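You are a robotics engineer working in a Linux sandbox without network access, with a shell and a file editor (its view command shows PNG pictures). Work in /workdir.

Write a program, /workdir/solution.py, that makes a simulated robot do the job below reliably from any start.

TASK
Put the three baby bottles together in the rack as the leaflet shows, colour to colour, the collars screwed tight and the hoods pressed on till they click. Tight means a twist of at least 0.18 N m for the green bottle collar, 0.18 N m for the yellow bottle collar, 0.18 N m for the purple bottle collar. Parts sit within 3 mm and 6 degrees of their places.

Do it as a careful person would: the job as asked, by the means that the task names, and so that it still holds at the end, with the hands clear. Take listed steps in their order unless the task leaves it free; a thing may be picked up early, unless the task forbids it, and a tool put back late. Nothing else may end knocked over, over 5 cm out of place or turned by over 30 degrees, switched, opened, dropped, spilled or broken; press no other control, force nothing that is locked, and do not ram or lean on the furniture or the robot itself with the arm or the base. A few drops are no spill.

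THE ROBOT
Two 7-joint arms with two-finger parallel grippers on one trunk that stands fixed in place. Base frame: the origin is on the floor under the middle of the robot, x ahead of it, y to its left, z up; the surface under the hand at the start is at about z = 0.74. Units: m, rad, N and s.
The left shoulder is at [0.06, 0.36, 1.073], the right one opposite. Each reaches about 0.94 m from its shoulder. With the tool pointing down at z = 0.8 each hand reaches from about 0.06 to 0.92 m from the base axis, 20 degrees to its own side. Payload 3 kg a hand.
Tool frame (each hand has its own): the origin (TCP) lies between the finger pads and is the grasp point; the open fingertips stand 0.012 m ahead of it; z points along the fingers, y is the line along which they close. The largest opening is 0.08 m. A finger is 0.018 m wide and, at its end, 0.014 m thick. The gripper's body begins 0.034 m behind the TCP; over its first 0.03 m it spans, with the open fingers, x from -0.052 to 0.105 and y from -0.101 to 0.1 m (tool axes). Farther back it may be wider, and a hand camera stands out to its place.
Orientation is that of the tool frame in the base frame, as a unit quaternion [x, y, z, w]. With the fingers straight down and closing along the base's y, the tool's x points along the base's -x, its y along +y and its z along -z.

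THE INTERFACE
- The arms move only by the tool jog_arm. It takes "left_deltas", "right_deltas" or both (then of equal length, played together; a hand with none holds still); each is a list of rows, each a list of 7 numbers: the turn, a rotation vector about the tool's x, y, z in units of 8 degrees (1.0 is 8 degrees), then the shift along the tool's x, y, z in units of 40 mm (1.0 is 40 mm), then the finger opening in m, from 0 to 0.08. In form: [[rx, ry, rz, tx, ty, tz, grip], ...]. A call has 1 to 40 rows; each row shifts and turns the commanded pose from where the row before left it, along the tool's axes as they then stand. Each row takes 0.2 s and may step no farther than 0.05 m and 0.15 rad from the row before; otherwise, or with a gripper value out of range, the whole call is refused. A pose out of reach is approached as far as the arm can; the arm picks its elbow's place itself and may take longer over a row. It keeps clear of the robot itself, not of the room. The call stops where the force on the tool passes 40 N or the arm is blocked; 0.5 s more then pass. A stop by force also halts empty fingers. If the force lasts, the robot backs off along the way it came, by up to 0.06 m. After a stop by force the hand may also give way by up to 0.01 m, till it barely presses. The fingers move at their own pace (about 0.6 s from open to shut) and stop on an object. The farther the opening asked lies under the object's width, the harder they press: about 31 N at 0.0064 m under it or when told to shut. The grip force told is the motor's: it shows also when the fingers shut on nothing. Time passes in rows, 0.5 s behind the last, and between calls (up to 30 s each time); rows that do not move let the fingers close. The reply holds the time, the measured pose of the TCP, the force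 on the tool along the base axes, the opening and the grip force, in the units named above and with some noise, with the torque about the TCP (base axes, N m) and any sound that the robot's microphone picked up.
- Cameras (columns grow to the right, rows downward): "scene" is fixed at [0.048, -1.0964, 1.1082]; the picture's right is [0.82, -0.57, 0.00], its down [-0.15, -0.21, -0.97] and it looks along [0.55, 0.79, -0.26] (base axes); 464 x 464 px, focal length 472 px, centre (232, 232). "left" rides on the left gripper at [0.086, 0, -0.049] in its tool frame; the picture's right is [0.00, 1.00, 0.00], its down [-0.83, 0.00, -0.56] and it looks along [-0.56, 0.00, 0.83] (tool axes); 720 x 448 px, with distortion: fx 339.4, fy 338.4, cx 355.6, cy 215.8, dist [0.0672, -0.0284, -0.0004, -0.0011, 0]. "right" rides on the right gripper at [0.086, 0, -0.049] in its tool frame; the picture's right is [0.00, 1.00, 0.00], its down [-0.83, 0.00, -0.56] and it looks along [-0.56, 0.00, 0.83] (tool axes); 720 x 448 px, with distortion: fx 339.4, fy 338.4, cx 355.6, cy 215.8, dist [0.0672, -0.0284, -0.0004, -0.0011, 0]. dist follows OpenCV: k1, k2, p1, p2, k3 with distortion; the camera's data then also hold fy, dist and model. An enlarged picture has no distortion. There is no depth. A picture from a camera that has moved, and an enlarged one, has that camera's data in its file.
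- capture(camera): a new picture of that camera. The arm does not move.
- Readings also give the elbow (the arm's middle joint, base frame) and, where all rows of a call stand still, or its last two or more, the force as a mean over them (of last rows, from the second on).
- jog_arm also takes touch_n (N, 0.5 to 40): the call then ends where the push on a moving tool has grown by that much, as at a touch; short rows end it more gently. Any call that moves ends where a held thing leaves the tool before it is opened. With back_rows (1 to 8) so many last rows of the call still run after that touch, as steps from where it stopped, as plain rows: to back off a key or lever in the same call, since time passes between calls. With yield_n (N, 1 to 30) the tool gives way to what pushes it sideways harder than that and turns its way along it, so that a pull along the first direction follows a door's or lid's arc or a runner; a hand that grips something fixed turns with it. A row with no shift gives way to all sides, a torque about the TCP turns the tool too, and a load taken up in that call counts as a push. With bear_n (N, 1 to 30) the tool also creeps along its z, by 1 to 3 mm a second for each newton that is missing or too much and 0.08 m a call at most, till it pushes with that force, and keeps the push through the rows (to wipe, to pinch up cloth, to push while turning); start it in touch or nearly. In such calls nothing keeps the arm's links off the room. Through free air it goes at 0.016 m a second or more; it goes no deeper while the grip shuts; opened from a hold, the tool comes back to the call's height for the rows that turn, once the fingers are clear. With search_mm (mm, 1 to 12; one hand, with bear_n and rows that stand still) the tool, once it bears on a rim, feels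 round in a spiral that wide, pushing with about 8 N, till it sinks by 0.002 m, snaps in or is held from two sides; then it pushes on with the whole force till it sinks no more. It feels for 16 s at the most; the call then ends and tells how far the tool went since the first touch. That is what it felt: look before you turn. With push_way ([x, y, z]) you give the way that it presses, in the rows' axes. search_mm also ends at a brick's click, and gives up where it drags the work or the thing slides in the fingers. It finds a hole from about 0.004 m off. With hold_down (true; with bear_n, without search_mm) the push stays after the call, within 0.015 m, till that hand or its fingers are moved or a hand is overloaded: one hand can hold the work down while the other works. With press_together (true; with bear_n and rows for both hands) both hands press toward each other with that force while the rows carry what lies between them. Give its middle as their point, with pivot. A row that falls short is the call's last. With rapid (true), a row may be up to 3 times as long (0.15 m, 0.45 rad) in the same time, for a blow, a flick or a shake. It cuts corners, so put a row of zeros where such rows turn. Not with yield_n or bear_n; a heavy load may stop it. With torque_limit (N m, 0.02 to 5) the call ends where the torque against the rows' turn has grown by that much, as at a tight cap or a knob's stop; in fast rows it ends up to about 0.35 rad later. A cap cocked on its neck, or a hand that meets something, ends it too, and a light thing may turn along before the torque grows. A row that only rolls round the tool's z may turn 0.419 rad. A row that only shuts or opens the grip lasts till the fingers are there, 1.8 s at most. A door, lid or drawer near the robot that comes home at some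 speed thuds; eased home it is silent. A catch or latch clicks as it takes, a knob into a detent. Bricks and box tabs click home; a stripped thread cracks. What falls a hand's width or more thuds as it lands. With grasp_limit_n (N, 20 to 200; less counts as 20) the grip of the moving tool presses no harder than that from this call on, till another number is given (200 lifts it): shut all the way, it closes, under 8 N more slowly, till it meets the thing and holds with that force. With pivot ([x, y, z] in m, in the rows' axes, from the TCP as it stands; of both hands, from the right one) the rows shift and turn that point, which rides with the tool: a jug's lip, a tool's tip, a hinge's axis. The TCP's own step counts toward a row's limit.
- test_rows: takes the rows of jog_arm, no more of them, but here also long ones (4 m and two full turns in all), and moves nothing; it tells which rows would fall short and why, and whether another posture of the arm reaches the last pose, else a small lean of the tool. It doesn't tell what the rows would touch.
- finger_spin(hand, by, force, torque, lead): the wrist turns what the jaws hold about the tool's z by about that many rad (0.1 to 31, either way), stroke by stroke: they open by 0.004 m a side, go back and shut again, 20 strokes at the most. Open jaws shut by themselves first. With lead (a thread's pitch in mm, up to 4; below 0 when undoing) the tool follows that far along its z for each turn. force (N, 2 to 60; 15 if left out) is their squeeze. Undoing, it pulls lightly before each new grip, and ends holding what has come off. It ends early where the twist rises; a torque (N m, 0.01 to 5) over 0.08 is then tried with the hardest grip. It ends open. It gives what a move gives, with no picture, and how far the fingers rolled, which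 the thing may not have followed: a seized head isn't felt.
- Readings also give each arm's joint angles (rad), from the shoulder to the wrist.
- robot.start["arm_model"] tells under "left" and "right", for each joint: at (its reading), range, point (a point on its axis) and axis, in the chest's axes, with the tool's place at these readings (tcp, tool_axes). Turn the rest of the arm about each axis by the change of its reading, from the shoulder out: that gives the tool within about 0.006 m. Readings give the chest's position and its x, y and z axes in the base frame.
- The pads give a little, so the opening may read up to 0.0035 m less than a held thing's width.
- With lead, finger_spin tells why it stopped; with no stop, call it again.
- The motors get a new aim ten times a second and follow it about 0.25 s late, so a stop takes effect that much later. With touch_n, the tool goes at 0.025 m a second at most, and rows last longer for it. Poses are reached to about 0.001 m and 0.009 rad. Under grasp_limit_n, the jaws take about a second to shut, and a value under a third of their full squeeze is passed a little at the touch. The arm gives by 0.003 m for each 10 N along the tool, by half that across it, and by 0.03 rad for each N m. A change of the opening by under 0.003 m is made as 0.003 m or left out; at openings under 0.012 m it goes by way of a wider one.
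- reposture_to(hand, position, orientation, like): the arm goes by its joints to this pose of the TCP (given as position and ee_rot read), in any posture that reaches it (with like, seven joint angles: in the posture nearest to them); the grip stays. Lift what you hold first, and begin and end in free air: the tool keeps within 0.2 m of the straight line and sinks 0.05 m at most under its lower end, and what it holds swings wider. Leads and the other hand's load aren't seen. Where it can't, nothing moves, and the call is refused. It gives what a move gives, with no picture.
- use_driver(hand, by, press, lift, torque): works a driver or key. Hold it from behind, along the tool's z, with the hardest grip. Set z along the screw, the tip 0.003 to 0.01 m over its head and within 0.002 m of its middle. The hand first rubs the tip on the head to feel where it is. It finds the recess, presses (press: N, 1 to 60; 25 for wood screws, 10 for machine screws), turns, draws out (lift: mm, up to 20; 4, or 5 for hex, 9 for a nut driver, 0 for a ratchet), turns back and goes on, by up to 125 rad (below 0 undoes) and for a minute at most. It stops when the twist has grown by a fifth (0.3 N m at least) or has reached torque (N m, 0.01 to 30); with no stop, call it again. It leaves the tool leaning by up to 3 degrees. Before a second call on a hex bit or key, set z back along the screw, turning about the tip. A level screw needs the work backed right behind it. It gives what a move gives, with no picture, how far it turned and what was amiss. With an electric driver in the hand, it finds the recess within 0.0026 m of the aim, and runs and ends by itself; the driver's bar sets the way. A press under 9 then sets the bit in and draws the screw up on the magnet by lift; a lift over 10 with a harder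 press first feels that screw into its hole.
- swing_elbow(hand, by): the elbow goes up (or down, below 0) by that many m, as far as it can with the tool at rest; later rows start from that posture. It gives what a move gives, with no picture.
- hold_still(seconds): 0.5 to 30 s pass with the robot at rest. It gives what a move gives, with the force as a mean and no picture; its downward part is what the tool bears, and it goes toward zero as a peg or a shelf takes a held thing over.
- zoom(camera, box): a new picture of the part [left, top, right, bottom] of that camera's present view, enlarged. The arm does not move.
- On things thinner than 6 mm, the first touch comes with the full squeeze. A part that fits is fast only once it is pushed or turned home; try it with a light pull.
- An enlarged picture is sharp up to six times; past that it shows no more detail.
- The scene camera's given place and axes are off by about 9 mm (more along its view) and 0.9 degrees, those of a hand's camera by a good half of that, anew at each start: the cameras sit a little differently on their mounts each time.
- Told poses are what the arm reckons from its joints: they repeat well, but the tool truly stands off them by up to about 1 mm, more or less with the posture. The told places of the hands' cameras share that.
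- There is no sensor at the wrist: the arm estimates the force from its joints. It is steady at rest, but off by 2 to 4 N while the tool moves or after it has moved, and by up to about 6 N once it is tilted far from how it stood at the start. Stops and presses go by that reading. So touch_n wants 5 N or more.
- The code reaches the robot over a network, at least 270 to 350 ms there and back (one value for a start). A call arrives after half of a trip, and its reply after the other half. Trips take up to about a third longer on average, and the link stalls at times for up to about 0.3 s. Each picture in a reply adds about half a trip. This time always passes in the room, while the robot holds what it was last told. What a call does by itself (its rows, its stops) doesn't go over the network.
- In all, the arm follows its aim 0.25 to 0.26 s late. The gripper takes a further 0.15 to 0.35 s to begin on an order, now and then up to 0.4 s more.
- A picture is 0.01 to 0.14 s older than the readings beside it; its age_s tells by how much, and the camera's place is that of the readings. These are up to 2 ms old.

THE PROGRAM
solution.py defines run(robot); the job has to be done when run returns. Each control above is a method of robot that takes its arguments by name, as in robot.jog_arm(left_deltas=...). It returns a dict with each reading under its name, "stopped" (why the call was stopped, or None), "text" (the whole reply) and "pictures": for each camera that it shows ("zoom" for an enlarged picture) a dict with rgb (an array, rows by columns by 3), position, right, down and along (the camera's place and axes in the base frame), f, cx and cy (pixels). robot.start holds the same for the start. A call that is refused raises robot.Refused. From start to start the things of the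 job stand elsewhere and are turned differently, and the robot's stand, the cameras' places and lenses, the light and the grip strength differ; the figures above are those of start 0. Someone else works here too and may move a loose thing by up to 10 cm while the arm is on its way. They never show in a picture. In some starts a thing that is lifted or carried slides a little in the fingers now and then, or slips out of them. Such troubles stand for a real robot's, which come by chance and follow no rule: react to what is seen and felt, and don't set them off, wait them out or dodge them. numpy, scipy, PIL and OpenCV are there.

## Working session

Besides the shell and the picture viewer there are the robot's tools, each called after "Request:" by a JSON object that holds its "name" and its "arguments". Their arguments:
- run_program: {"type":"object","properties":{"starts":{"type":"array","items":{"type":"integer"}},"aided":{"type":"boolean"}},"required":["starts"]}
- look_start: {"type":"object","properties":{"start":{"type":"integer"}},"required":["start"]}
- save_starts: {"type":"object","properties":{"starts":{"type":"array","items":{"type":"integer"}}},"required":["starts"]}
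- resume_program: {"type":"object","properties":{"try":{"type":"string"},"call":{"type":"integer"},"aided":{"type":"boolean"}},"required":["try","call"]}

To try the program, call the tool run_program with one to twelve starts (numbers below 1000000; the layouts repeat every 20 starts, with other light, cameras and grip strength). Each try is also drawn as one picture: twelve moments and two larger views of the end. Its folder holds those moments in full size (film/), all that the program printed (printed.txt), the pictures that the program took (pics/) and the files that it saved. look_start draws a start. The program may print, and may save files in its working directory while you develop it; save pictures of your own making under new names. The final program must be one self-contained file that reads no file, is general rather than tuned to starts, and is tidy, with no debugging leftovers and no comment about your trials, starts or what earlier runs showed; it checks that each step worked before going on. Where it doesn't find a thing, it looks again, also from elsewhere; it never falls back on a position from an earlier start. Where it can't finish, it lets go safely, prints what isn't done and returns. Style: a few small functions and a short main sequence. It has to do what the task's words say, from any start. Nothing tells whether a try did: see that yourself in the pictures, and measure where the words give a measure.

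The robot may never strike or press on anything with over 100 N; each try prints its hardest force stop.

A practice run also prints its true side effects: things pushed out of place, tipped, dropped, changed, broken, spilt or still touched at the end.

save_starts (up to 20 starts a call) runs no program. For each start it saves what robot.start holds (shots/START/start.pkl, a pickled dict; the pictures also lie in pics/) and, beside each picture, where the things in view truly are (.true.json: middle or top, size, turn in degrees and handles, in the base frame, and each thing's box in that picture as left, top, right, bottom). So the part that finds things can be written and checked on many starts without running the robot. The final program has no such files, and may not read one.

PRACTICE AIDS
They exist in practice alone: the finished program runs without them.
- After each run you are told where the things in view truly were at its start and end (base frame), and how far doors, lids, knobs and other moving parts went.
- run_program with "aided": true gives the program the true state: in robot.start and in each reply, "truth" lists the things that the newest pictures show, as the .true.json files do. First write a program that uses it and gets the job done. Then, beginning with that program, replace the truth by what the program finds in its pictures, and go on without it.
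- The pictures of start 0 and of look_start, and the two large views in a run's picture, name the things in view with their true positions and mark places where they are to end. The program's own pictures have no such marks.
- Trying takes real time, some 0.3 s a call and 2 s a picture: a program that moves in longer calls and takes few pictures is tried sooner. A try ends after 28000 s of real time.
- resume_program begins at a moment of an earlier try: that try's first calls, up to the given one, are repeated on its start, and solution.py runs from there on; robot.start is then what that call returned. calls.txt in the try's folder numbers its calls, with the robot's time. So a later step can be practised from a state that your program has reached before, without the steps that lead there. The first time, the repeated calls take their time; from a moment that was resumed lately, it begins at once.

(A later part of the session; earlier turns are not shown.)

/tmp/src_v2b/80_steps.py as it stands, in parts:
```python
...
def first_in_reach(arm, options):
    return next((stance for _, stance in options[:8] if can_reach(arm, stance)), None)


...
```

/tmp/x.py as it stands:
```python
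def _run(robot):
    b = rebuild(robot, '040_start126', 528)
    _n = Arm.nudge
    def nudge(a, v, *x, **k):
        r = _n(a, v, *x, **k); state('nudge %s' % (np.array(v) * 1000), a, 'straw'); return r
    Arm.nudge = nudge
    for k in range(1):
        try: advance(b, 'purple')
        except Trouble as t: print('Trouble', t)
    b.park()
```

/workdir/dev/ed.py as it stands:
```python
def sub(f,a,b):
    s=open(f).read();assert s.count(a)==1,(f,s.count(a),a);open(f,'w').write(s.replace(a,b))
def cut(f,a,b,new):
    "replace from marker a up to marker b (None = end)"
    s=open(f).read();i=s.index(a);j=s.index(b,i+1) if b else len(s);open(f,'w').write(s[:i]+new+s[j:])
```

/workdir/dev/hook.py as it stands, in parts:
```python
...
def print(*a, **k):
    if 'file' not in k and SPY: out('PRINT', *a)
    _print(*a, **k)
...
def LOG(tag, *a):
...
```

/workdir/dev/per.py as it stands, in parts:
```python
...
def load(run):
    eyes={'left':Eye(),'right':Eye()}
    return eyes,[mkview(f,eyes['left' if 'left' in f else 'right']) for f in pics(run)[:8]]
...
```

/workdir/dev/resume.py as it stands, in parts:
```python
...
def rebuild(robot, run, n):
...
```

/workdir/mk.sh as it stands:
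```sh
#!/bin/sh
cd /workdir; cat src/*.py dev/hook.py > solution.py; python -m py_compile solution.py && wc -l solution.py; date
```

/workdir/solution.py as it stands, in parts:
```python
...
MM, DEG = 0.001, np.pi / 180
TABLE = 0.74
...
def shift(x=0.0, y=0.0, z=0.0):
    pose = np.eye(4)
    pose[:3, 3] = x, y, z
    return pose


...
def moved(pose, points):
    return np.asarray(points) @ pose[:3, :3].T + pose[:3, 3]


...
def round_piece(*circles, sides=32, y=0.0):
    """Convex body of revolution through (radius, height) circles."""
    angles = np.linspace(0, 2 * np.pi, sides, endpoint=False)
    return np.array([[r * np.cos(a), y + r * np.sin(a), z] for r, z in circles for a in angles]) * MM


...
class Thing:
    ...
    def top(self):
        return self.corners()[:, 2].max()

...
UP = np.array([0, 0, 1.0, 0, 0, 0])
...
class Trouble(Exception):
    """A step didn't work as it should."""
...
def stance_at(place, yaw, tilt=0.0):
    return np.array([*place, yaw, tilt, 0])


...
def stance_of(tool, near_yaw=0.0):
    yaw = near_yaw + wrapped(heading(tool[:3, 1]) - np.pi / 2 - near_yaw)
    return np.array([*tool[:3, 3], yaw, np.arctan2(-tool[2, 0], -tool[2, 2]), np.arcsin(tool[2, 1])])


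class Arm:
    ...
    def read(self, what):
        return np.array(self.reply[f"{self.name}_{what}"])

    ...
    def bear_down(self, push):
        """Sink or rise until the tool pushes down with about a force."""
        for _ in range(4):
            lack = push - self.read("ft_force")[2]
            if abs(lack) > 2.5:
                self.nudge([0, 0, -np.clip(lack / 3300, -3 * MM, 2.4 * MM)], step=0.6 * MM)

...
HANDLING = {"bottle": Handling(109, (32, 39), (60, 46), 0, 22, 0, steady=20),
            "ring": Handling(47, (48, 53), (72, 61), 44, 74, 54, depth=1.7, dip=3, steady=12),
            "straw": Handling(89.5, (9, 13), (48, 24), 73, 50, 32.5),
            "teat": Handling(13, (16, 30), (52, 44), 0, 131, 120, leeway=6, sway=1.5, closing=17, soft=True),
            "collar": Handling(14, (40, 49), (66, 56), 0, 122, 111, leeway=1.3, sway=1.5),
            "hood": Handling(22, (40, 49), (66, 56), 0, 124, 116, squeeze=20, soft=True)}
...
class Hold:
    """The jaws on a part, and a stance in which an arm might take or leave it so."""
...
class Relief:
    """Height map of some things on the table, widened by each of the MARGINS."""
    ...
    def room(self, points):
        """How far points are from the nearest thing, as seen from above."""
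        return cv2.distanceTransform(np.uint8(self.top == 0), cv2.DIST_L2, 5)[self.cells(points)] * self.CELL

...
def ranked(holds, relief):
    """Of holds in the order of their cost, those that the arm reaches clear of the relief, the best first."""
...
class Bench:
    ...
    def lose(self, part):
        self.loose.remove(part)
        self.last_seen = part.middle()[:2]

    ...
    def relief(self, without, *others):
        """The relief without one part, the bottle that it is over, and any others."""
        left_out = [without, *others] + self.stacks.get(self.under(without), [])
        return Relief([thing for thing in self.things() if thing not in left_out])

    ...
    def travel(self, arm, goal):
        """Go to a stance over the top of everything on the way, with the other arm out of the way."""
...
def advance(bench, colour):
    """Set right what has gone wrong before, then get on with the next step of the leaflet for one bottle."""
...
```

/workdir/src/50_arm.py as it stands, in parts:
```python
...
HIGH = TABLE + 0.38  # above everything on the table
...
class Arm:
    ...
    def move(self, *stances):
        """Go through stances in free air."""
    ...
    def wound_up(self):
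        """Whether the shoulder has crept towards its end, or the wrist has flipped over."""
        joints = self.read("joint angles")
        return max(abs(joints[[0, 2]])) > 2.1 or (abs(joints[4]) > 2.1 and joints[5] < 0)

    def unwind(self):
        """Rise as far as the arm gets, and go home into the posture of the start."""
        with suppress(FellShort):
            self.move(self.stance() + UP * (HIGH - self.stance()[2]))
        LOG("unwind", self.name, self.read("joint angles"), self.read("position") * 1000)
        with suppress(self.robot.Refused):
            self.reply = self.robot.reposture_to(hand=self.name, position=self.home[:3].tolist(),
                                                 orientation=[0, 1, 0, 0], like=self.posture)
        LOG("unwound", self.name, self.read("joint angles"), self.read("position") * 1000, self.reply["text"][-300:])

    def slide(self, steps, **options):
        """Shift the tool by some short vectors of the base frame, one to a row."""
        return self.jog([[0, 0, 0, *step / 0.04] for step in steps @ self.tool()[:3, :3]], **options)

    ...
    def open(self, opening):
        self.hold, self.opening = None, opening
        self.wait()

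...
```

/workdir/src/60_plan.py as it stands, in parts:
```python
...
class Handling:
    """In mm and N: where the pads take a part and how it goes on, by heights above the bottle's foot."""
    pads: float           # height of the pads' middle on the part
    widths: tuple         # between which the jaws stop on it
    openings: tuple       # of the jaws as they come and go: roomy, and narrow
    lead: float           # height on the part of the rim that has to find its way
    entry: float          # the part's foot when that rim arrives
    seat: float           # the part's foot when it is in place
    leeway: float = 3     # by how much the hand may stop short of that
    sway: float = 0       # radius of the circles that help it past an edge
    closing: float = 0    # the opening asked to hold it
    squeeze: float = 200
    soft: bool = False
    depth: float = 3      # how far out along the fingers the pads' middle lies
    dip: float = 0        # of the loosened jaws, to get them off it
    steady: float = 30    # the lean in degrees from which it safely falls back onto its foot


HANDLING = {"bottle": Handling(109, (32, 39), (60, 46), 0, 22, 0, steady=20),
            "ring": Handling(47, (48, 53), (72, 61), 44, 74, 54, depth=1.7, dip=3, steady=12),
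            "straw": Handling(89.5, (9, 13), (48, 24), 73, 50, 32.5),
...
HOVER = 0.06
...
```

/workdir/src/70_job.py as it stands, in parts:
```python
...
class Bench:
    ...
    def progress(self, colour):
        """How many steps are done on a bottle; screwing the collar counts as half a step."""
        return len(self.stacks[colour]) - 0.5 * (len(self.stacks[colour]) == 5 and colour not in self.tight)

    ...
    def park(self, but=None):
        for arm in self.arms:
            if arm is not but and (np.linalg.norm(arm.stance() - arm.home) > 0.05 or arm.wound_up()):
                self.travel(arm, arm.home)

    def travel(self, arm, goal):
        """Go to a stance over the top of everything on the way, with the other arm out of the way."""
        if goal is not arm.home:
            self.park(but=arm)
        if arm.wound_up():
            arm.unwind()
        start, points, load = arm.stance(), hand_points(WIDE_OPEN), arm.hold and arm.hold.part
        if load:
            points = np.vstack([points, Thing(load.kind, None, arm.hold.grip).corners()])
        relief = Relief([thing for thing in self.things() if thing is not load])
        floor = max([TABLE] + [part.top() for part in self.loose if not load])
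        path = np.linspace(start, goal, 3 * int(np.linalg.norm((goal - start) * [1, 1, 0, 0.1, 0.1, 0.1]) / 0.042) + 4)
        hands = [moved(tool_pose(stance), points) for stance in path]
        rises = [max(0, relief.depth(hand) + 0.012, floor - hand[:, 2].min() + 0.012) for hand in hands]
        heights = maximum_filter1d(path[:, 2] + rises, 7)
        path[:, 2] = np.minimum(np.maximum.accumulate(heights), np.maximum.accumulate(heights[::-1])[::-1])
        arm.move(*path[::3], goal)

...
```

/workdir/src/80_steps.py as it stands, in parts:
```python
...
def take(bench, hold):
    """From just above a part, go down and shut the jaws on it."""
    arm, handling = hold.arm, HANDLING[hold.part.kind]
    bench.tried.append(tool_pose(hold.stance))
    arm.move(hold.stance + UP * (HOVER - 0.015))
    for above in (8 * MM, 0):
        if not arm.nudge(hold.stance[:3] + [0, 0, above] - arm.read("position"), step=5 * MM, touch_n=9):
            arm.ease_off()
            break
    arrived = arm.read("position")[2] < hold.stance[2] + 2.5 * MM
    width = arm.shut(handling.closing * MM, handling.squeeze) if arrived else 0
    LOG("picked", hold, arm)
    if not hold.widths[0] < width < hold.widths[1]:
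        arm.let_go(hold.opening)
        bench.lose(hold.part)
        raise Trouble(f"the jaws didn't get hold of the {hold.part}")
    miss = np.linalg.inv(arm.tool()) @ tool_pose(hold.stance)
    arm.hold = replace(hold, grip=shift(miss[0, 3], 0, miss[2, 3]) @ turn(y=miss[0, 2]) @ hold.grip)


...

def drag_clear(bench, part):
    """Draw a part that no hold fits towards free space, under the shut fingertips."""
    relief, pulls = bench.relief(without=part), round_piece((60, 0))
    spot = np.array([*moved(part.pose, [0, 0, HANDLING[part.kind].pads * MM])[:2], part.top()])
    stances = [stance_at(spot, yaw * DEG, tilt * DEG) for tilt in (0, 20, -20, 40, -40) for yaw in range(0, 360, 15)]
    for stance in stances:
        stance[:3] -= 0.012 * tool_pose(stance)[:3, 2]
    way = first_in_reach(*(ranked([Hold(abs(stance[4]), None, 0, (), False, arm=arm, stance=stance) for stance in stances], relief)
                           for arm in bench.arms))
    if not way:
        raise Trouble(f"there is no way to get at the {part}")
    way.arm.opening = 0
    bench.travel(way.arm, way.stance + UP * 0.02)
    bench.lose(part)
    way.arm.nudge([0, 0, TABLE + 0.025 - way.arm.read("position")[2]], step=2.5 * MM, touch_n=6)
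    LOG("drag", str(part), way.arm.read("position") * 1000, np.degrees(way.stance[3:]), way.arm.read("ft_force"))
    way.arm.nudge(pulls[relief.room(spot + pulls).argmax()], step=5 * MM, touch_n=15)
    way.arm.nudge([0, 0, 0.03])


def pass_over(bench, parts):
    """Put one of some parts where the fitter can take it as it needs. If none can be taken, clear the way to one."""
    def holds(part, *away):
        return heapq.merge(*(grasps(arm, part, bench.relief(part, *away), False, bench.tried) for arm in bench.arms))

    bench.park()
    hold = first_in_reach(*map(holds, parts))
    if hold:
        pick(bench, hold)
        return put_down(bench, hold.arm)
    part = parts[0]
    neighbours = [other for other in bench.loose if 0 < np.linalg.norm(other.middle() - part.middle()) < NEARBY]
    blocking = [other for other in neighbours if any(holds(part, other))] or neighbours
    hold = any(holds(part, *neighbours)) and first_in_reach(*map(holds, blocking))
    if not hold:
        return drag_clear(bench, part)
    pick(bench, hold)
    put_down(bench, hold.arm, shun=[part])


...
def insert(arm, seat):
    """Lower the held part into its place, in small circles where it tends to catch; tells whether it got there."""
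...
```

```bash
cd /workdir && grep -a nudge runs/045_start126/log.txt | cut -c1-420; python dev/vw.py 045_start126 $(python -c "
import pickle;print(*sorted(pickle.load(open('runs/045_start126/views.pkl','rb'))))") -f
```

```text
[9 1053s] nudge [  0.    0.  -48.8] [ 498.5 -231.9  788.3] [ 0.1  0.2 -0.2] F [ 1.2 -1.5  0.9] M [ 2. 10.  7.] w 0.0 stopped in row 13 (right hand): the force on the tool changed by as much as was asked; the commanded pose now lies on the row's line, as far along as the tool got [(array([ 515., -266.,  765.]), 101, 34.0), (array([ 590., -149.,  830.]), 0, 49.0)]
[11 1057s] nudge [-11.7  58.8   0. ] [ 485.3 -174.   788.1] [ 0.1  0.2 -0.2] F [ 1.2 -0.1 -0.1] M [0. 8. 5.] w 0.0 None [(array([ 515., -266.,  765.]), 101, 34.0), (array([ 590., -149.,  830.]), 0, 49.0)]
[13 1059s] nudge [ 0.  0. 30.] [ 484.9 -174.4  817.8] [ 0.1  0.2 -0.2] F [ 2.6  0.8 -0.5] M [-23.  11.   0.] w 0.0 None [(array([ 515., -266.,  765.]), 101, 34.0), (array([590., -24., 830.]), 0, 101.0), (array([ 590., -149.,  830.]), 0, 49.0)]
```

View /tmp/v.png

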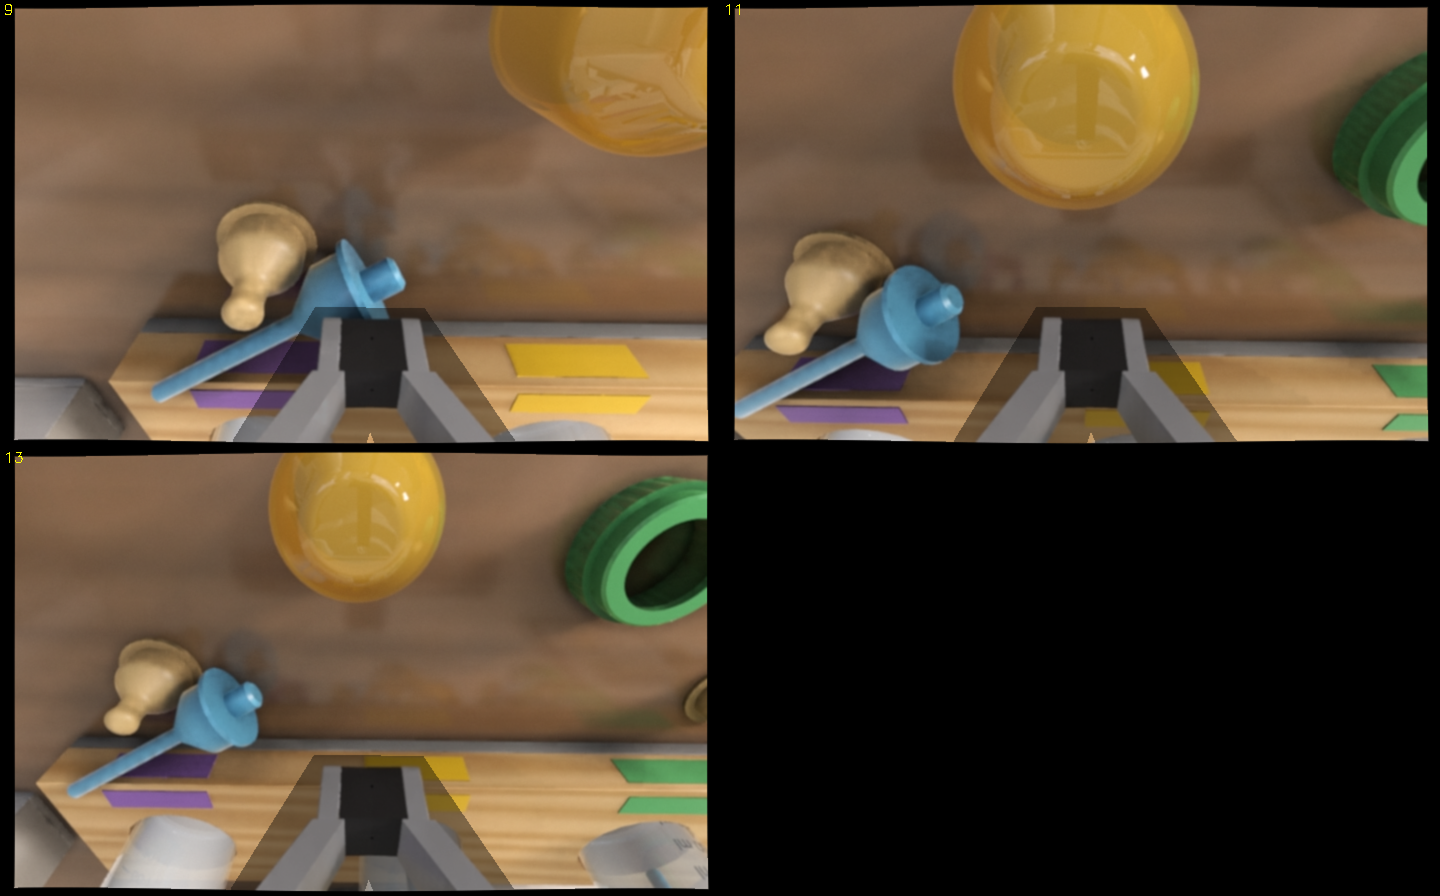

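```bash
cd /workdir && python - <<'E'
import sys;sys.path.insert(0,'dev')
from ed import *
f='src/80_steps.py'
sub(f,'''    way.arm.nudge(pulls[relief.room(spot + pulls).argmax()], step=5 * MM, touch_n=15)
''','''    way.arm.bear_down(7)
    way.arm.nudge(pulls[relief.room(spot + pulls).argmax()], step=3 * MM, bear_n=7)
''')
E
cat src/*.py dev/hook.py dev/resume.py /tmp/x.py > solution.py
```

```text
(no output)
```

Request:
{"name": "resume_program", "arguments": {"try": "040_start126", "call": 528, "aided": true}}

```text
start 126: the program ran to its end; ended at 1070 s after 18 calls; force stops 0; side effects: none; picture: runs/046_start126/film.png
truly, at the start (base frame, m): green banded baby bottle middle [0.72, 0.154, 0.799], turned -92.0 degrees; green handle ring middle [0.606, 0.189, 0.765], turned -140.0 degrees; vent straw middle [0.601, -0.637, 0.752], turned -8.0 degrees; bottle teat middle [0.502, -0.003, 0.759], turned 92.0 degrees; yellow banded baby bottle middle [0.797, 0.197, 0.799], turned 96.0 degrees; yellow handle ring middle [0.461, 0.225, 0.765], turned 72.0 degrees; vent straw middle [0.703, -0.586, 0.752], turned 91.0 degrees; bottle teat middle [0.391, -0.405, 0.759], turned -153.0 degrees; purple banded baby bottle middle [0.646, 0.301, 0.799], turned -140.0 degrees; purple handle ring middle [0.539, 0.37, 0.765], turned 95.0 degrees; vent straw middle [0.52, -0.589, 0.752], turned -135.0 degrees; bottle teat middle [0.493, -0.27, 0.759], turned 95.0 degrees; green bottle collar middle [0.436, -0.077, 0.75], turned 42.0 degrees; green bottle hood middle [0.479, -0.428, 0.764], turned 180.0 degrees; yellow bottle collar middle [0.355, -0.066, 0.75], turned 177.0 degrees; yellow bottle hood middle [0.422, -0.209, 0.764],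 turned 163.0 degrees
truly, at the end (base frame, m): green banded baby bottle middle [0.59, -0.024, 0.807], turned -114.0 degrees; green handle ring middle [0.59, -0.023, 0.827], turned -90.0 degrees; vent straw middle [0.526, -0.257, 0.768], turned 42.0 degrees; bottle teat middle [0.502, -0.003, 0.759], turned 92.0 degrees; yellow banded baby bottle middle [0.59, -0.149, 0.807], turned 75.0 degrees; yellow handle ring middle [0.59, -0.149, 0.827], turned 91.0 degrees; vent straw middle [0.59, -0.024, 0.83], turned 101.0 degrees; bottle teat middle [0.391, -0.405, 0.759], turned -153.0 degrees; purple banded baby bottle middle [0.59, -0.274, 0.807], turned 28.0 degrees; purple handle ring middle [0.591, -0.274, 0.827], turned -90.0 degrees; vent straw middle [0.59, -0.149, 0.83], turned 49.0 degrees; bottle teat middle [0.493, -0.27, 0.759], turned 95.0 degrees; green bottle collar middle [0.436, -0.077, 0.75], turned 42.0 degrees; green bottle hood middle [0.479, -0.428, 0.764], turned 180.0 degrees; yellow bottle collar middle [0.355, -0.066, 0.75], turned 177.0 degrees; yellow bottle hood middle [0.419, -0.179, 0.764], turned 45.0 degrees
```

```bash
cd /workdir && grep -a nudge runs/046_start126/log.txt | sed 's/stopped in.*got//' | cut -c1-260
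```

```text
[9 1053s] nudge [  0.    0.  -47.8] [ 497.6 -232.5  788.3] [ 0.1  0.1 -0.2] F [ 1.9 -1.6  0.1] M [-1. 12.  7.] w 0.0  [(array([ 515., -266.,  765.]), 101, 34.0), (array([ 590., -149.,  830.]), 0, 49.0)]
[11 1055s] nudge [ 0.   0.  -2.1] [ 497.9 -231.9  788.3] [ 0.2  0.2 -0.1] F [ 1.2 -1.2  4.4] M [ 1. 15.  9.] w 0.0 None [(array([ 515., -265.,  765.]), 102, 35.0), (array([ 590., -149.,  830.]), 0, 49.0)]
[13 1057s] nudge [ 0.   0.  -0.8] [ 497.9 -232.2  788.2] [ 0.2  0.3 -0.1] F [ 1.1 -0.9  6.8] M [-1. 18.  9.] w 0.0 None [(array([ 515., -266.,  765.]), 101, 35.0), (array([ 590., -149.,  830.]), 0, 49.0)]
[15 1062s] nudge [-11.7  58.8   0. ] [ 485.9 -174.4  764.4] [ 0.1  0.1 -0.2] F [ 1.7 -1.3  0.7] M [-2. 13.  3.] w 0.0 None [(array([ 526., -257.,  768.]), 108, 42.0), (array([ 590., -149.,  830.]), 0, 49.0)]
[17 1064s] nudge [ 0.  0. 30.] [ 485.1 -175.1  794.8] [ 0.1  0.2 -0.2] F [ 3.  -1.8 -0.4] M [22. 22.  0.] w 0.0 None [(array([ 526., -257.,  768.]), 108, 42.0), (array([ 590., -149.,  830.]), 0, 49.0)]
```

```bash
cd /workdir && python - <<'E'
import sys;sys.path.insert(0,'dev')
from ed import *
f='src/80_steps.py'
cut(f,'def drag_clear(','def pass_over(','''def rake_out(bench, part):
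    """Draw a part that no hold fits away from the fixtures, with the shut fingertips behind it or on it."""
    pulls, relief = round_piece((60, 0)), bench.relief(without=part)
    spot = np.array([*moved(part.pose, [0, 0, HANDLING[part.kind].pads * MM])[:2], TABLE + 0.052])
    pull = pulls[Relief(bench.fixtures).room(spot + pulls).argmax()]
    ways = sorted(Hold(abs(tilt * DEG) - 6 * back, None, 0, (), False, arm=arm,
                       stance=stance_at(spot - back * pull, yaw * DEG, tilt * DEG))
                  for back, tilt, yaw, arm in product((0, 0.15, 0.3, 0.45), range(-45, 46, 15), range(0, 360, 15), bench.arms))
    way = first_in_reach(ranked(ways, relief))
    if not way:
        raise Trouble(f"there is no way to get at the {part}")
    arm, way.arm.opening = way.arm, 0
    bench.travel(arm, way.stance + UP * (part.top() - TABLE - 0.02))
    bench.lose(part)
    arm.nudge(way.stance[:3] - arm.read("position"), step=2.5 * MM, touch_n=6)
    LOG("rake", str(part), arm.name, arm.read("position") * 1000, np.degrees(way.stance[3:]), way.cost, arm.read("ft_force"))
    arm.nudge(pull, step=4 * MM, bear_n=5)
    arm.nudge([0, 0, 0.04])


''')
sub(f,'return drag_clear(bench, part)','return rake_out(bench, part)')
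E
sed -i 's/for k in range(1):/for k in range(5):/; s/    b.park()/        if b.progress("purple") > 2: break\n    b.park()/' /tmp/x.py; sed -i "s/r = _n(a, v, \*x, \*\*k); state(\(.*\)); return r/r = _n(a, v, *x, **k); k.get('bear_n') and state(\1); return r/" /tmp/x.py; cat /tmp/x.py
cat src/*.py dev/hook.py dev/resume.py /tmp/x.py > solution.py
```

```text
def _run(robot):
    b = rebuild(robot, '040_start126', 528)
    _n = Arm.nudge
    def nudge(a, v, *x, **k):
        r = _n(a, v, *x, **k); k.get('bear_n') and state('nudge %s' % (np.array(v) * 1000), a, 'straw'); return r
    Arm.nudge = nudge
    for k in range(5):
        try: advance(b, 'purple')
        except Trouble as t: print('Trouble', t)
        if b.progress("purple") > 2: break
    b.park()
```

Request:
{"name": "resume_program", "arguments": {"try": "040_start126", "call": 528, "aided": true}}

```text
start 126: the program ran to its end; ended at 1154 s after 60 calls; force stops 0; side effects: none; picture: runs/047_start126/film.png
truly, at the start (base frame, m): green banded baby bottle middle [0.72, 0.154, 0.799], turned -92.0 degrees; green handle ring middle [0.606, 0.189, 0.765], turned -140.0 degrees; vent straw middle [0.601, -0.637, 0.752], turned -8.0 degrees; bottle teat middle [0.502, -0.003, 0.759], turned 92.0 degrees; yellow banded baby bottle middle [0.797, 0.197, 0.799], turned 96.0 degrees; yellow handle ring middle [0.461, 0.225, 0.765], turned 72.0 degrees; vent straw middle [0.703, -0.586, 0.752], turned 91.0 degrees; bottle teat middle [0.391, -0.405, 0.759], turned -153.0 degrees; purple banded baby bottle middle [0.646, 0.301, 0.799], turned -140.0 degrees; purple handle ring middle [0.539, 0.37, 0.765], turned 95.0 degrees; vent straw middle [0.52, -0.589, 0.752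], turned -135.0 degrees; bottle teat middle [0.493, -0.27, 0.759], turned 95.0 degrees; green bottle collar middle [0.436, -0.077, 0.75], turned 42.0 degrees; green bottle hood middle [0.479, -0.428, 0.764], turned 180.0 degrees; yellow bottle collar middle [0.355, -0.066, 0.75], turned 177.0 degrees; yellow bottle hood middle [0.422, -0.209, 0.764], turned 163.0 degrees
truly, at the end (base frame, m): green banded baby bottle middle [0.59, -0.024, 0.807], turned -114.0 degrees; green handle ring middle [0.59, -0.023, 0.827], turned -90.0 degrees; vent straw middle [0.59, -0.275, 0.83], turned -155.0 degrees; bottle teat middle [0.502, -0.003, 0.759], turned 92.0 degrees; yellow banded baby bottle middle [0.59, -0.149, 0.807], turned 75.0 degrees; yellow handle ring middle [0.59, -0.149, 0.827], turned 91.0 degrees; vent straw middle [0.59, -0.024, 0.83], turned 101.0 degrees; bottle teat middle [0.391, -0.405, 0.759], turned -153.0 degrees; purple banded baby bottle middle [0.59, -0.274, 0.807], turned 28.0 degrees; purple handle ring middle [0.591, -0.274, 0.827], turned -91.0 degrees; vent straw middle [0.59, -0.149, 0.83], turned 49.0 degrees; bottle teat middle [0.493, -0.27, 0.759], turned 95.0 degrees; green bottle collar middle [0.436, -0.077, 0.75], turned 42.0 degrees; green bottle hood middle [0.479, -0.428, 0.764], turned 180.0 degrees; yellow bottle collar middle [0.355, -0.066, 0.75], turned 177.0 degrees; yellow bottle hood middle [0.419, -0.179, 0.764], turned 45.0 degrees
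```

```bash
cd /workdir && grep -a '^\[' runs/047_start126/log.txt | sed 's/stopped in.*got//' | cut -c1-230
```

```text
[3 1034s]   SHORT right goal [ 419.1 -189.6 1120. ] [90.1 20.  -0.2] at [ 417.3 -188.1  911.3] [90.  20.2 -1. ] [-0.403, 0.291, 0.653, 2.255, -2.836, -0.578, 1.541] clock: 1034.1 | left_position: [0.3615, 0.5809, 1.1182] | left_ee
[3 1034s] unwind right [-0.4  0.3  0.7  2.3 -2.8 -0.6  1.5] [ 417.3 -188.1  911.3]
[4 1039s] unwound right [ 0.1 -0.7 -0.6  2.5 -0.4  1.3 -0.3] [ 359.8 -580.1 1119.9] -0.04, 0.25, 0.05]
[8 1053s] rake blue straw right [ 524.  -236.1  792.7] [15. 15.  0.] -1.6378930127986095 [ 1.9 -1.4 -0.8]
[10 1057s] nudge [-58.8  11.7   0. ] [ 466.1 -223.8  786.7] [15.1 15.2 -0. ] F [1.8 0.3 5.6] M [-10.  28.  -2.] w 0.0 None [(array([ 466., -255.,  778.]), 130, 113.0), (array([ 590., -149.,  830.]), 0, 49.0)]
[22 1084s] follow blue straw [ 454.1 -283.2  751.4] sup 0.93 seen 0.99 pic 22 err [ 0.1  1.8 -0.6] tilt 81.1/80
[26 1090s] picked blue straw  right [ 446.6 -301.1  757.6] [68.2 -1.4 -0.3] slant 80 open 36 cost 1.8 w 6.1
[29 1096s] unwind right [ 1.2 -0.8 -0.8  2.4 -0.6  1.4 -0.5] [ 446.4 -301.7 1120.7]
[30 1099s] unwound right [ 0.1 -0.7 -0.6  2.5 -0.4  1.3 -0.3] [ 359.7 -580.4 1119.8] _moment: [0.0, 0.18, -0.09]
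[33 1107s]   STOP stopped in row 7 (right hand): touch [] {'touch_n': 6} [0.41, 0.0642, 0.7574] [1.5, -0.4, -0.4] 0.0061
[33 1107s] passed blue straw  right [410.   64.2 757.4] [59.9 -0.3 -0.1] slant 80 open 36 cost 1.8 w 6.1
[38 1114s] follow blue straw [419.4  80.7 751.8] sup 0.98 seen 0.99 pic 38 err [-0.6  1.7 -0.2] tilt 81.5/80
[41 1117s] follow blue straw [419.   79.7 751.8] sup 0.97 seen 0.99 pic 41 err [-1.   0.7 -0.2] tilt 79.7/80
[45 1124s] picked blue straw  right [446.2 126.6 762.6] [ 59.7 -34.8   0.1] slant 45 open 48 cost 1.4 w 11.0
[50 1132s] grip blue straw [-0.2 -0.   0.7] lean 0.8 sup 0.94/1.00 pic 50 err [-0.4  1.1 -0.9] tilt 0.8/1 | before err [-0.5  0.8 -0.6] tilt 0.1/1 [60.1 44.9 -0.1]
[50 1132s] aim purple bottle off [0. 0. 0.] sup 0.35 seen 0.02 pic 50 err [ 0.6  0.3 -0. ] tilt 0.0/0 | load err [-0.5  0.8 -0.6] tilt 0.1/1
[53 1139s] entry [-0.3  0.  -4. ] F [ 3.8 -0.6  0. ]
[54 1142s]   STOP stopped in row 9 (right hand): touch [] {'touch_n': 10} [0.5903, -0.275, 0.8848] [2.7, -0.8, 1.2] 0.011
[54 1142s] depth [0.  0.4 0.5] F [ 2.7 -0.8  1.2]
[59 1148s] inspect blue straw off [-0.6  0.3  0. ] sup 0.37 seen 0.83 pic 59 err [0.  1.6 0. ] tilt 0.0/0
[60 1154s] end real 134 cpu 5
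```

```bash
cd /workdir && python - <<'E'
import sys;sys.path.insert(0,'dev')
from ed import *
f='src/50_arm.py'
cut(f,'    def unwind(self):','    def slide(','''    def unwind(self):
        """If the arm is wound up, rise; if it stays so, go home into the posture of the start."""
        with suppress(FellShort):
            if self.wound_up():
                LOG("rise", self.name, self.read("joint angles"), self.read("position") * 1000)
                self.move(self.stance() + UP * (HIGH - self.stance()[2]))
        with suppress(self.robot.Refused):
            if self.wound_up():
                LOG("unwind", self.name, self.read("joint angles"), self.read("position") * 1000)
                self.reply = self.robot.reposture_to(hand=self.name, position=self.home[:3].tolist(),
                                                     orientation=[0, 1, 0, 0], like=self.posture)

''')
sub('src/70_job.py','''        if arm.wound_up():
            arm.unwind()
''','''        arm.unwind()
''')
E
cat > /tmp/x.py <<'E'
def _run(robot):
    b = rebuild(robot, '040_start130', 333)
    for c in ('purple', 'yellow'):
      for k in range(6):
        try: advance(b, c)
        except Trouble as t: print('Trouble', t)
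        if b.progress(c) > 1: break
    b.park()
E
cat src/*.py dev/hook.py dev/resume.py /tmp/x.py > solution.py
```

```text
(no output)
```

Request:
{"name": "resume_program", "arguments": {"try": "040_start130", "call": 333, "aided": true}}

```text
start 130: the program ran to its end; ended at 815 s after 79 calls; force stops 0; side effects: none; picture: runs/048_start130/film.png
truly, at the start (base frame, m): green banded baby bottle middle [0.681, 0.052, 0.799], turned 117.0 degrees; green handle ring middle [0.479, -0.026, 0.765], turned -103.0 degrees; vent straw middle [0.543, -0.412, 0.752], turned -15.0 degrees; bottle teat middle [0.4, -0.19, 0.759], turned 73.0 degrees; yellow banded baby bottle middle [0.863, 0.129, 0.799], turned 107.0 degrees; yellow handle ring middle [0.72, 0.297, 0.765], turned 116.0 degrees; vent straw middle [0.408, -0.574, 0.752], turned 58.0 degrees; bottle teat middle [0.551, -0.097, 0.759], turned 175.0 degrees; purple banded baby bottle middle [0.607, 0.151, 0.799], turned -65.0 degrees; purple handle ring middle [0.488, 0.102, 0.765], turned 3.0 degrees; vent straw middle [0.446, -0.672, 0.752], turned 96.0 degrees; bottle teat middle [0.552, -0.345, 0.759], turned 91.0 degrees; green bottle collar middle [0.442, -0.262, 0.75], turned 8.0 degrees; green bottle hood middle [0.519, -0.518, 0.764], turned -1.0 degrees; yellow bottle collar middle [0.453, -0.124, 0.75], turned -2.0 degrees; yellow bottle hood middle [0.529, -0.596, 0.764], turned -89.0 degrees
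truly, at the end (base frame, m): green banded baby bottle middle [0.641, -0.074, 0.807], turned 137.0 degrees; green handle ring middle [0.641, -0.075, 0.827], turned -89.0 degrees; vent straw middle [0.543, -0.412, 0.752], turned -15.0 degrees; bottle teat middle [0.4, -0.19, 0.759], turned 73.0 degrees; yellow banded baby bottle middle [0.641, -0.199, 0.807], turned 141.0 degrees; yellow handle ring middle [0.642, -0.199, 0.827], turned -90.0 degrees; vent straw middle [0.408, -0.574, 0.752], turned 58.0 degrees; bottle teat middle [0.551, -0.097, 0.759], turned 175.0 degrees; purple banded baby bottle middle [0.64, -0.325, 0.807], turned -87.0 degrees; purple handle ring middle [0.64, -0.325, 0.827], turned 90.0 degrees; vent straw middle [0.446, -0.672, 0.752], turned 96.0 degrees; bottle teat middle [0.552, -0.345, 0.759], turned 91.0 degrees; green bottle collar middle [0.442, -0.262, 0.75], turned 8.0 degrees; green bottle hood middle [0.519, -0.518, 0.764], turned -1.0 degrees; yellow bottle collar middle [0.453, -0.124, 0.75], turned -2.0 degrees; yellow bottle hood middle [0.529, -0.596, 0.764], turned -89.0 degrees
```

```bash
cd /workdir && grep -a '^\[' runs/048_start130/log.txt | grep -v "touch \[" | cut -c1-170
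```

```text
[0 0s] rise right [ 2.5 -1.4 -1.7  2.2 -1.4  1.2 -0.8] [470.7 -16.5 826.6]
[1 667s] unwind right [ 2.5 -1.2 -1.2  1.9 -1.   1.6 -0.8] [ 472.   -15.8 1119.9]
[6 682s] follow purple ring [513.6   7.9 758.4] sup 0.92 seen 1.00 pic 6 err [ 0.6 -0.1  0.4] tilt 69.3/70 yaw 37.7/37.0
[10 689s] picked purple ring  right [471.2 -17.7 765.1] [127.6   9.5  -0.2] slant -60 open 18 cost 1.1 w 6.2
[14 697s] passed purple ring  right [451.   28.6 764.5] [ 89.9 -55.1  -0.2] slant -60 open 18 cost 1.1 w 6.1
[19 703s] follow purple ring [501.6  23.2 765. ] sup 0.87 seen 0.93 pic 19 err [-0.4  1.2  0. ] tilt 0.0/0 yaw 1.3/1.0
[22 710s] follow purple ring [502.2  22.4 765. ] sup 0.95 seen 1.00 pic 22 err [ 0.2  0.4 -0. ] tilt 0.0/0 yaw 1.2/1.0
[26 717s] picked purple ring  right [502.3  21.5 788.5] [ 1.1 -0.1 -0.3] slant 0 open 72 cost 0.5 w 51.0
[31 725s] grip purple ring [0.  0.  0.6] lean -0.0 sup 0.54/0.97 pic 31 err [ 0.1  0.4 -0.2] tilt 0.5/0 yaw 89.4/90.0 | before err [0.1 0.4 0.4] tilt 0.5/0 yaw 89.4/90.0 
[31 725s] aim purple bottle off [0.4 1.2 0. ] sup 0.62 seen 0.32 pic 31 err [1.1 1.6 0. ] tilt 0.0/0 | load err [0.1 0.4 0.4] tilt 0.5/0 yaw 89.4/90.0
[34 729s] entry [-0.6  0.2 -3.6] F [ 1.4 -0.4  0.3]
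[35 732s] depth [-0.   0.  -2.3] F [ 1.  -0.7  1.3]
[40 738s] inspect purple ring off [-0.3  0.1  0. ] sup 0.82 seen 1.00 pic 40 err [0.4 0.6 0. ] tilt 0.0/0 yaw 90.5/90.0
[44 752s] follow yellow ring [643.9  75.3 758.5] sup 0.90 seen 1.00 pic 44 err [0.9 0.3 0.5] tilt 69.2/70 yaw 30.6/-149.0
[48 759s] picked yellow ring  right [683.1 105.2 765.5] [120.6   9.2  -0.3] slant -60 open 18 cost 1.2 w 5.9
[52 768s] passed yellow ring  right [529.4   8.4 764.8] [ 90.  -54.8   0.8] slant -60 open 18 cost 1.2 w 5.9
[57 774s] follow yellow ring [479.6   2.4 765. ] sup 0.86 seen 0.94 pic 57 err [0.6 1.4 0. ] tilt 0.0/0 yaw -1.1/179.0
[60 780s] follow yellow ring [479.9   1.6 765. ] sup 0.94 seen 1.00 pic 60 err [0.9 0.6 0. ] tilt 0.0/0 yaw -0.9/179.0
[64 787s] picked yellow ring  right [479.8   1.4 788.8] [-1.  -0.2 -0.1] slant 0 open 72 cost 0.5 w 51.0
[69 794s] grip yellow ring [0.  0.  0.7] lean -0.0 sup 0.91/0.94 pic 69 err [ 0.2  0.4 -0.3] tilt 0.4/0 yaw 90.0/-90.0 | before err [0.2 0.4 0.4] tilt 0.4/0 yaw 90.0/-90.
[69 794s] aim yellow bottle off [0.9 1.5 0. ] sup 0.31 seen 0.31 pic 69 err [ 1.2  2.3 -0. ] tilt 0.0/0 | load err [0.2 0.4 0.4] tilt 0.4/0 yaw 90.0/-90.0
[72 799s] entry [ 0.2 -0.2 -4. ] F [ 1.1  0.5 -0.7]
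[73 802s] depth [-0.3 -0.5 -1.5] F [0.6 0.1 0.8]
[78 808s] inspect yellow ring off [0.5 0.7 0. ] sup 0.73 seen 1.00 pic 78 err [-0.2  0.4  0. ] tilt 0.0/0 yaw 90.5/-90.0
[79 814s] end real 163 cpu 8
```

```bash
cd /workdir && cat > /tmp/x.py <<'E'
def _run(robot):
    b = rebuild(robot, '040_start128', 312)
    for c in ('purple',):
      for k in range(6):
        try: advance(b, c)
        except Trouble as t: print('Trouble', t)
        if b.progress(c) > 1: break
    b.park()
E
cat src/*.py dev/hook.py dev/resume.py /tmp/x.py > solution.py
```

```text
(no output)
```

Request:
{"name": "resume_program", "arguments": {"try": "040_start128", "call": 312, "aided": true}}

```text
start 128: the program ran to its end; ended at 903 s after 118 calls; force stops 0; side effects: none; picture: runs/049_start128/film.png
truly, at the start (base frame, m): green banded baby bottle middle [0.574, 0.15, 0.799], turned 159.0 degrees; green handle ring middle [0.795, 0.126, 0.765], turned -162.0 degrees; vent straw middle [0.749, -0.575, 0.752], turned 69.0 degrees; bottle teat middle [0.535, -0.315, 0.759], turned 77.0 degrees; yellow banded baby bottle middle [0.696, 0.245, 0.799], turned -15.0 degrees; yellow handle ring middle [0.585, 0.295, 0.765], turned -125.0 degrees; vent straw middle [0.47, -0.505, 0.752], turned -155.0 degrees; bottle teat middle [0.532, -0.095, 0.759], turned 159.0 degrees; purple banded baby bottle middle [0.856, 0.269, 0.799], turned -21.0 degrees; purple handle ring middle [0.463, 0.245, 0.765], turned -109.0 degrees; vent straw middle [0.706, -0.666, 0.752], turned -95.0 degrees; bottle teat middle [0.441, -0.031, 0.759], turned 41.0 degrees; green bottle collar middle [0.542, -0.593, 0.75], turned -80.0 degrees; green bottle hood middle [0.613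, -0.394, 0.764], turned -118.0 degrees; yellow bottle collar middle [0.531, -0.221, 0.75], turned 117.0 degrees; yellow bottle hood middle [0.834, -0.48, 0.764], turned 118.0 degrees
truly, at the end (base frame, m): green banded baby bottle middle [0.691, -0.025, 0.807], turned 122.0 degrees; green handle ring middle [0.691, -0.025, 0.827], turned -90.0 degrees; vent straw middle [0.749, -0.575, 0.752], turned 69.0 degrees; bottle teat middle [0.535, -0.315, 0.759], turned 77.0 degrees; yellow banded baby bottle middle [0.69, -0.15, 0.807], turned 12.0 degrees; yellow handle ring middle [0.69, -0.15, 0.827], turned -91.0 degrees; vent straw middle [0.47, -0.505, 0.752], turned -155.0 degrees; bottle teat middle [0.542, 0.06, 0.759], turned 157.0 degrees; purple banded baby bottle middle [0.691, -0.275, 0.807], turned -15.0 degrees; purple handle ring middle [0.617, -0.106, 0.765], turned -85.0 degrees; vent straw middle [0.706, -0.666, 0.752], turned -95.0 degrees; bottle teat middle [0.441, -0.031, 0.759], turned 41.0 degrees; green bottle collar middle [0.542, -0.593, 0.75], turned -80.0 degrees; green bottle hood middle [0.613, -0.394, 0.764], turned -118.0 degrees; yellow bottle collar middle [0.5, -0.18, 0.75], turned -48.0 degrees; yellow bottle hood middle [0.834, -0.48, 0.764], turned 118.0 degrees
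Trouble the jaws didn't get hold of the purple ring
Trouble the jaws didn't get hold of the purple ring
Trouble the jaws didn't get hold of the purple ring
Trouble the jaws didn't get hold of the purple ring
Trouble the jaws didn't get hold of the purple ring
Trouble the jaws didn't get hold of the purple ring
```

```bash
cd /workdir && grep -a '^\[' runs/049_start128/log.txt | grep -v "touch \[" | cut -c1-170
```

```text
[0 0s] rise right [ 0.6  0.5  0.1  2.2  2.4 -0.3 -1.8] [ 490.  -180.2  811.5]
[3 607s]   SHORT right goal [ 490.  -180.2 1120. ] [ 0.1 18.4 -0.1] at [ 488.5 -181.7  962.7] [ 0.2 19.7  0.3] [0.534, 0.18, -0.024, 2.105, 2.852, -0.569, -2.41] clock: 6
[3 607s] unwind right [ 0.5  0.2 -0.   2.1  2.9 -0.6 -2.4] [ 488.5 -181.7  962.7]
[9 627s] follow purple ring [ 616.2 -105.2  765. ] sup 0.83 seen 0.68 pic 9 err [1.2 0.8 0. ] tilt 0.0/0 yaw 94.9/-85.0
[11 631s] picked purple ring  left [ 612.2 -155.9  804.5] [-175.   -54.7   -0.4] slant -55 open 18 cost 2.9 w 17.3
[15 636s] PRINT Trouble the jaws didn't get hold of the purple ring
[30 678s] follow purple ring [ 617.3 -105.1  765. ] sup 0.86 seen 0.69 pic 30 err [ 1.3 -0.1  0. ] tilt 0.0/0 yaw 94.9/-85.0
[32 682s] picked purple ring  left [605.2 -56.6 804.1] [-175.   -55.3    0.3] slant -55 open 18 cost 2.6 w 17.3
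[36 687s] PRINT Trouble the jaws didn't get hold of the purple ring
[49 727s] follow purple ring [ 617.4 -105.4  765. ] sup 0.87 seen 0.67 pic 49 err [ 1.4  0.6 -0. ] tilt 0.0/0 yaw 95.0/-85.0
[51 730s] picked purple ring  left [605.2 -57.2 804.4] [-174.7  -55.3   -0.1] slant -55 open 18 cost 4.0 w 17.3
[55 735s] PRINT Trouble the jaws didn't get hold of the purple ring
[68 776s] follow purple ring [ 617.7 -104.8  765. ] sup 0.79 seen 0.68 pic 68 err [1.7 1.2 0. ] tilt 0.0/0 yaw 95.2/-85.0
[70 779s] picked purple ring  left [ 614.  -154.9  805.1] [-174.6  -54.7   -0.2] slant -55 open 18 cost 4.3 w 17.3
[74 785s] PRINT Trouble the jaws didn't get hold of the purple ring
[78 801s] rise right [ 2.3 -0.6 -1.7  1.7 -0.8  1.6 -0.9] [ 625.3 -204.3 1119. ]
[79 803s] unwind right [ 2.3 -0.6 -1.7  1.7 -0.8  1.6 -0.9] [ 625.4 -204.5 1119.8]
[89 832s] follow purple ring [ 618.2 -105.7  765. ] sup 0.87 seen 0.66 pic 89 err [1.2 0.3 0. ] tilt 0.0/0 yaw 95.2/-85.0
[91 835s] picked purple ring  left [605.4 -58.4 804.3] [-175.   -55.1    0.3] slant -55 open 18 cost 5.3 w 17.3
[95 840s] PRINT Trouble the jaws didn't get hold of the purple ring
[109 883s] follow purple ring [ 618.2 -104.7  765. ] sup 0.78 seen 0.68 pic 109 err [1.2 1.3 0. ] tilt 0.0/0 yaw 95.5/-85.0
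[111 886s] picked purple ring  left [ 614.7 -154.7  805. ] [-174.6  -55.    -0.2] slant -55 open 18 cost 5.7 w 17.3
[115 892s] PRINT Trouble the jaws didn't get hold of the purple ring
[118 903s] end real 237 cpu 8
```

```bash
cd /workdir && python - <<'E'
import sys;sys.path.insert(0,'dev')
from ed import *
f='src/60_plan.py'
sub(f,'''    dip: float = 0        # of the loosened jaws, to get them off it
''','''    run_in: float = 8     # the last stretch to it, which goes along the fingers
    dip: float = 0        # of the loosened jaws, to get them off it
''')
sub(f,'''depth=1.7, dip=3, steady=12),''','''depth=1.7, run_in=28, dip=3, steady=12),''')
f='src/80_steps.py'
sub(f,'''    for above in (8 * MM, 0):
        if not arm.nudge(hold.stance[:3] + [0, 0, above] - arm.read("position"), step=5 * MM, touch_n=9):
''','''    for back in (handling.run_in * MM, 0):
        if not arm.nudge(moved(bench.tried[-1], [0, 0, -back]) - arm.read("position"), step=5 * MM, touch_n=9):
''')
sub(f,'''    arm.move(hold.stance + UP * (HOVER - 0.015))
''','''    arm.move(stance_of(shift(z=0.037) @ bench.tried[-1] @ shift(z=-handling.run_in * MM), hold.stance[3]))
''')
E
cat src/*.py dev/hook.py dev/resume.py /tmp/x.py > solution.py
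```

```text
(no output)
```

Request:
{"name": "resume_program", "arguments": {"try": "040_start128", "call": 312, "aided": true}}

```text
start 128: the program ran to its end; ended at 697 s after 45 calls; force stops 0; side effects: none; picture: runs/050_start128/film.png
truly, at the start (base frame, m): green banded baby bottle middle [0.574, 0.15, 0.799], turned 159.0 degrees; green handle ring middle [0.795, 0.126, 0.765], turned -162.0 degrees; vent straw middle [0.749, -0.575, 0.752], turned 69.0 degrees; bottle teat middle [0.535, -0.315, 0.759], turned 77.0 degrees; yellow banded baby bottle middle [0.696, 0.245, 0.799], turned -15.0 degrees; yellow handle ring middle [0.585, 0.295, 0.765], turned -125.0 degrees; vent straw middle [0.47, -0.505, 0.752], turned -155.0 degrees; bottle teat middle [0.532, -0.095, 0.759], turned 159.0 degrees; purple banded baby bottle middle [0.856, 0.269, 0.799], turned -21.0 degrees; purple handle ring middle [0.463, 0.245, 0.765], turned -109.0 degrees; vent straw middle [0.706, -0.666, 0.752], turned -95.0 degrees; bottle teat middle [0.441, -0.031, 0.759], turned 41.0 degrees; green bottle collar middle [0.542, -0.593, 0.75], turned -80.0 degrees; green bottle hood middle [0.613, -0.394, 0.764], turned -118.0 degrees; yellow bottle collar middle [0.531, -0.221, 0.75], turned 117.0 degrees; yellow bottle hood middle [0.834, -0.48, 0.764], turned 118.0 degrees
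truly, at the end (base frame, m): green banded baby bottle middle [0.691, -0.025, 0.807], turned 122.0 degrees; green handle ring middle [0.691, -0.025, 0.827], turned -90.0 degrees; vent straw middle [0.749, -0.575, 0.752], turned 69.0 degrees; bottle teat middle [0.535, -0.315, 0.759], turned 77.0 degrees; yellow banded baby bottle middle [0.69, -0.15, 0.807], turned 12.0 degrees; yellow handle ring middle [0.69, -0.15, 0.827], turned -91.0 degrees; vent straw middle [0.47, -0.505, 0.752], turned -155.0 degrees; bottle teat middle [0.542, 0.06, 0.759], turned 157.0 degrees; purple banded baby bottle middle [0.691, -0.275, 0.807], turned -15.0 degrees; purple handle ring middle [0.692, -0.274, 0.827], turned 90.0 degrees; vent straw middle [0.706, -0.666, 0.752], turned -95.0 degrees; bottle teat middle [0.441, -0.031, 0.759], turned 41.0 degrees; green bottle collar middle [0.542, -0.593, 0.75], turned -80.0 degrees; green bottle hood middle [0.613, -0.394, 0.764], turned -118.0 degrees; yellow bottle collar middle [0.5, -0.18, 0.75], turned -48.0 degrees; yellow bottle hood middle [0.834, -0.48, 0.764], turned 118.0 degrees
```

```bash
cd /workdir && grep -a '^\[' runs/050_start128/log.txt | grep -v "touch \[" | cut -c1-170
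```

```text
[0 0s] rise right [ 0.6  0.5  0.1  2.2  2.4 -0.3 -1.8] [ 490.1 -180.1  811.6]
[3 607s]   SHORT right goal [ 490.1 -180.1 1120. ] [ 0.1 18.4 -0.1] at [ 488.9 -181.5  962.9] [ 0.2 19.7  0.3] [0.531, 0.18, -0.021, 2.103, 2.85, -0.571, -2.409] clock: 6
[3 607s] unwind right [ 0.5  0.2 -0.   2.1  2.9 -0.6 -2.4] [ 488.9 -181.5  962.9]
[9 627s] follow purple ring [ 616.2 -105.2  765. ] sup 0.81 seen 0.69 pic 9 err [1.2 0.8 0. ] tilt 0.0/0 yaw 95.0/-85.0
[13 635s] picked purple ring  left [ 611.8 -154.4  762.4] [-175.1  -55.    -0.2] slant -55 open 18 cost 2.9 w 6.1
[17 646s] passed purple ring  left [492.8 197.8 762.9] [-30.1 -55.1  -0.5] slant -55 open 18 cost 2.9 w 6.1
[22 652s] follow purple ring [458.8 161.  765. ] sup 0.78 seen 0.95 pic 22 err [-1.2  1.   0. ] tilt 0.0/0 yaw -119.5/60.0
[26 662s] follow purple ring [460.4 159.2 765. ] sup 0.88 seen 1.00 pic 26 err [ 0.4 -0.8  0. ] tilt 0.0/0 yaw -119.7/60.0
[30 670s] picked purple ring  right [460.8 158.7 788.5] [60.5  0.1 -0.2] slant 0 open 72 cost 0.8 w 51.0
[35 677s] grip purple ring [-0.   0.   0.8] lean -0.0 sup 0.25/0.97 pic 35 err [ 1.7 -1.4 -0. ] tilt 0.2/0 yaw -90.2/90.0 | before err [ 1.7 -1.4  0.8] tilt 0.2/0 yaw -90
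[35 677s] aim purple bottle off [-0.1  1.2  0. ] sup 0.53 seen 0.34 pic 35 err [-0.1  0.6  0. ] tilt 0.0/0 | load err [ 1.7 -1.4  0.8] tilt 0.2/0 yaw -90.2/90.0
[38 681s] entry [-0.3  0.4 -3.8] F [-1.4 -0.1 -3. ]
[39 684s] depth [-0.7 -0.4 -0.4] F [-4.  -1.4  3. ]
[44 690s] inspect purple ring off [0.5 0.6 0. ] sup 0.72 seen 1.00 pic 44 err [-0.5 -1.1  0. ] tilt 0.0/0 yaw -90.4/90.0
[45 697s] end real 102 cpu 3
```

```bash
cd /workdir && ./mk.sh && python -c "import ast;ast.parse(open('solution.py').read())" && tail -3 solution.py
```

```text
1716 solution.py
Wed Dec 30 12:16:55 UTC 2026
    except Exception: out(traceback.format_exc()); raise
    finally:
        out('end real %.0f cpu %.0f' % (time.time() - SPY.t0, time.process_time())); pickle.dump(VIEWS, open('views.pkl', 'wb'))
```

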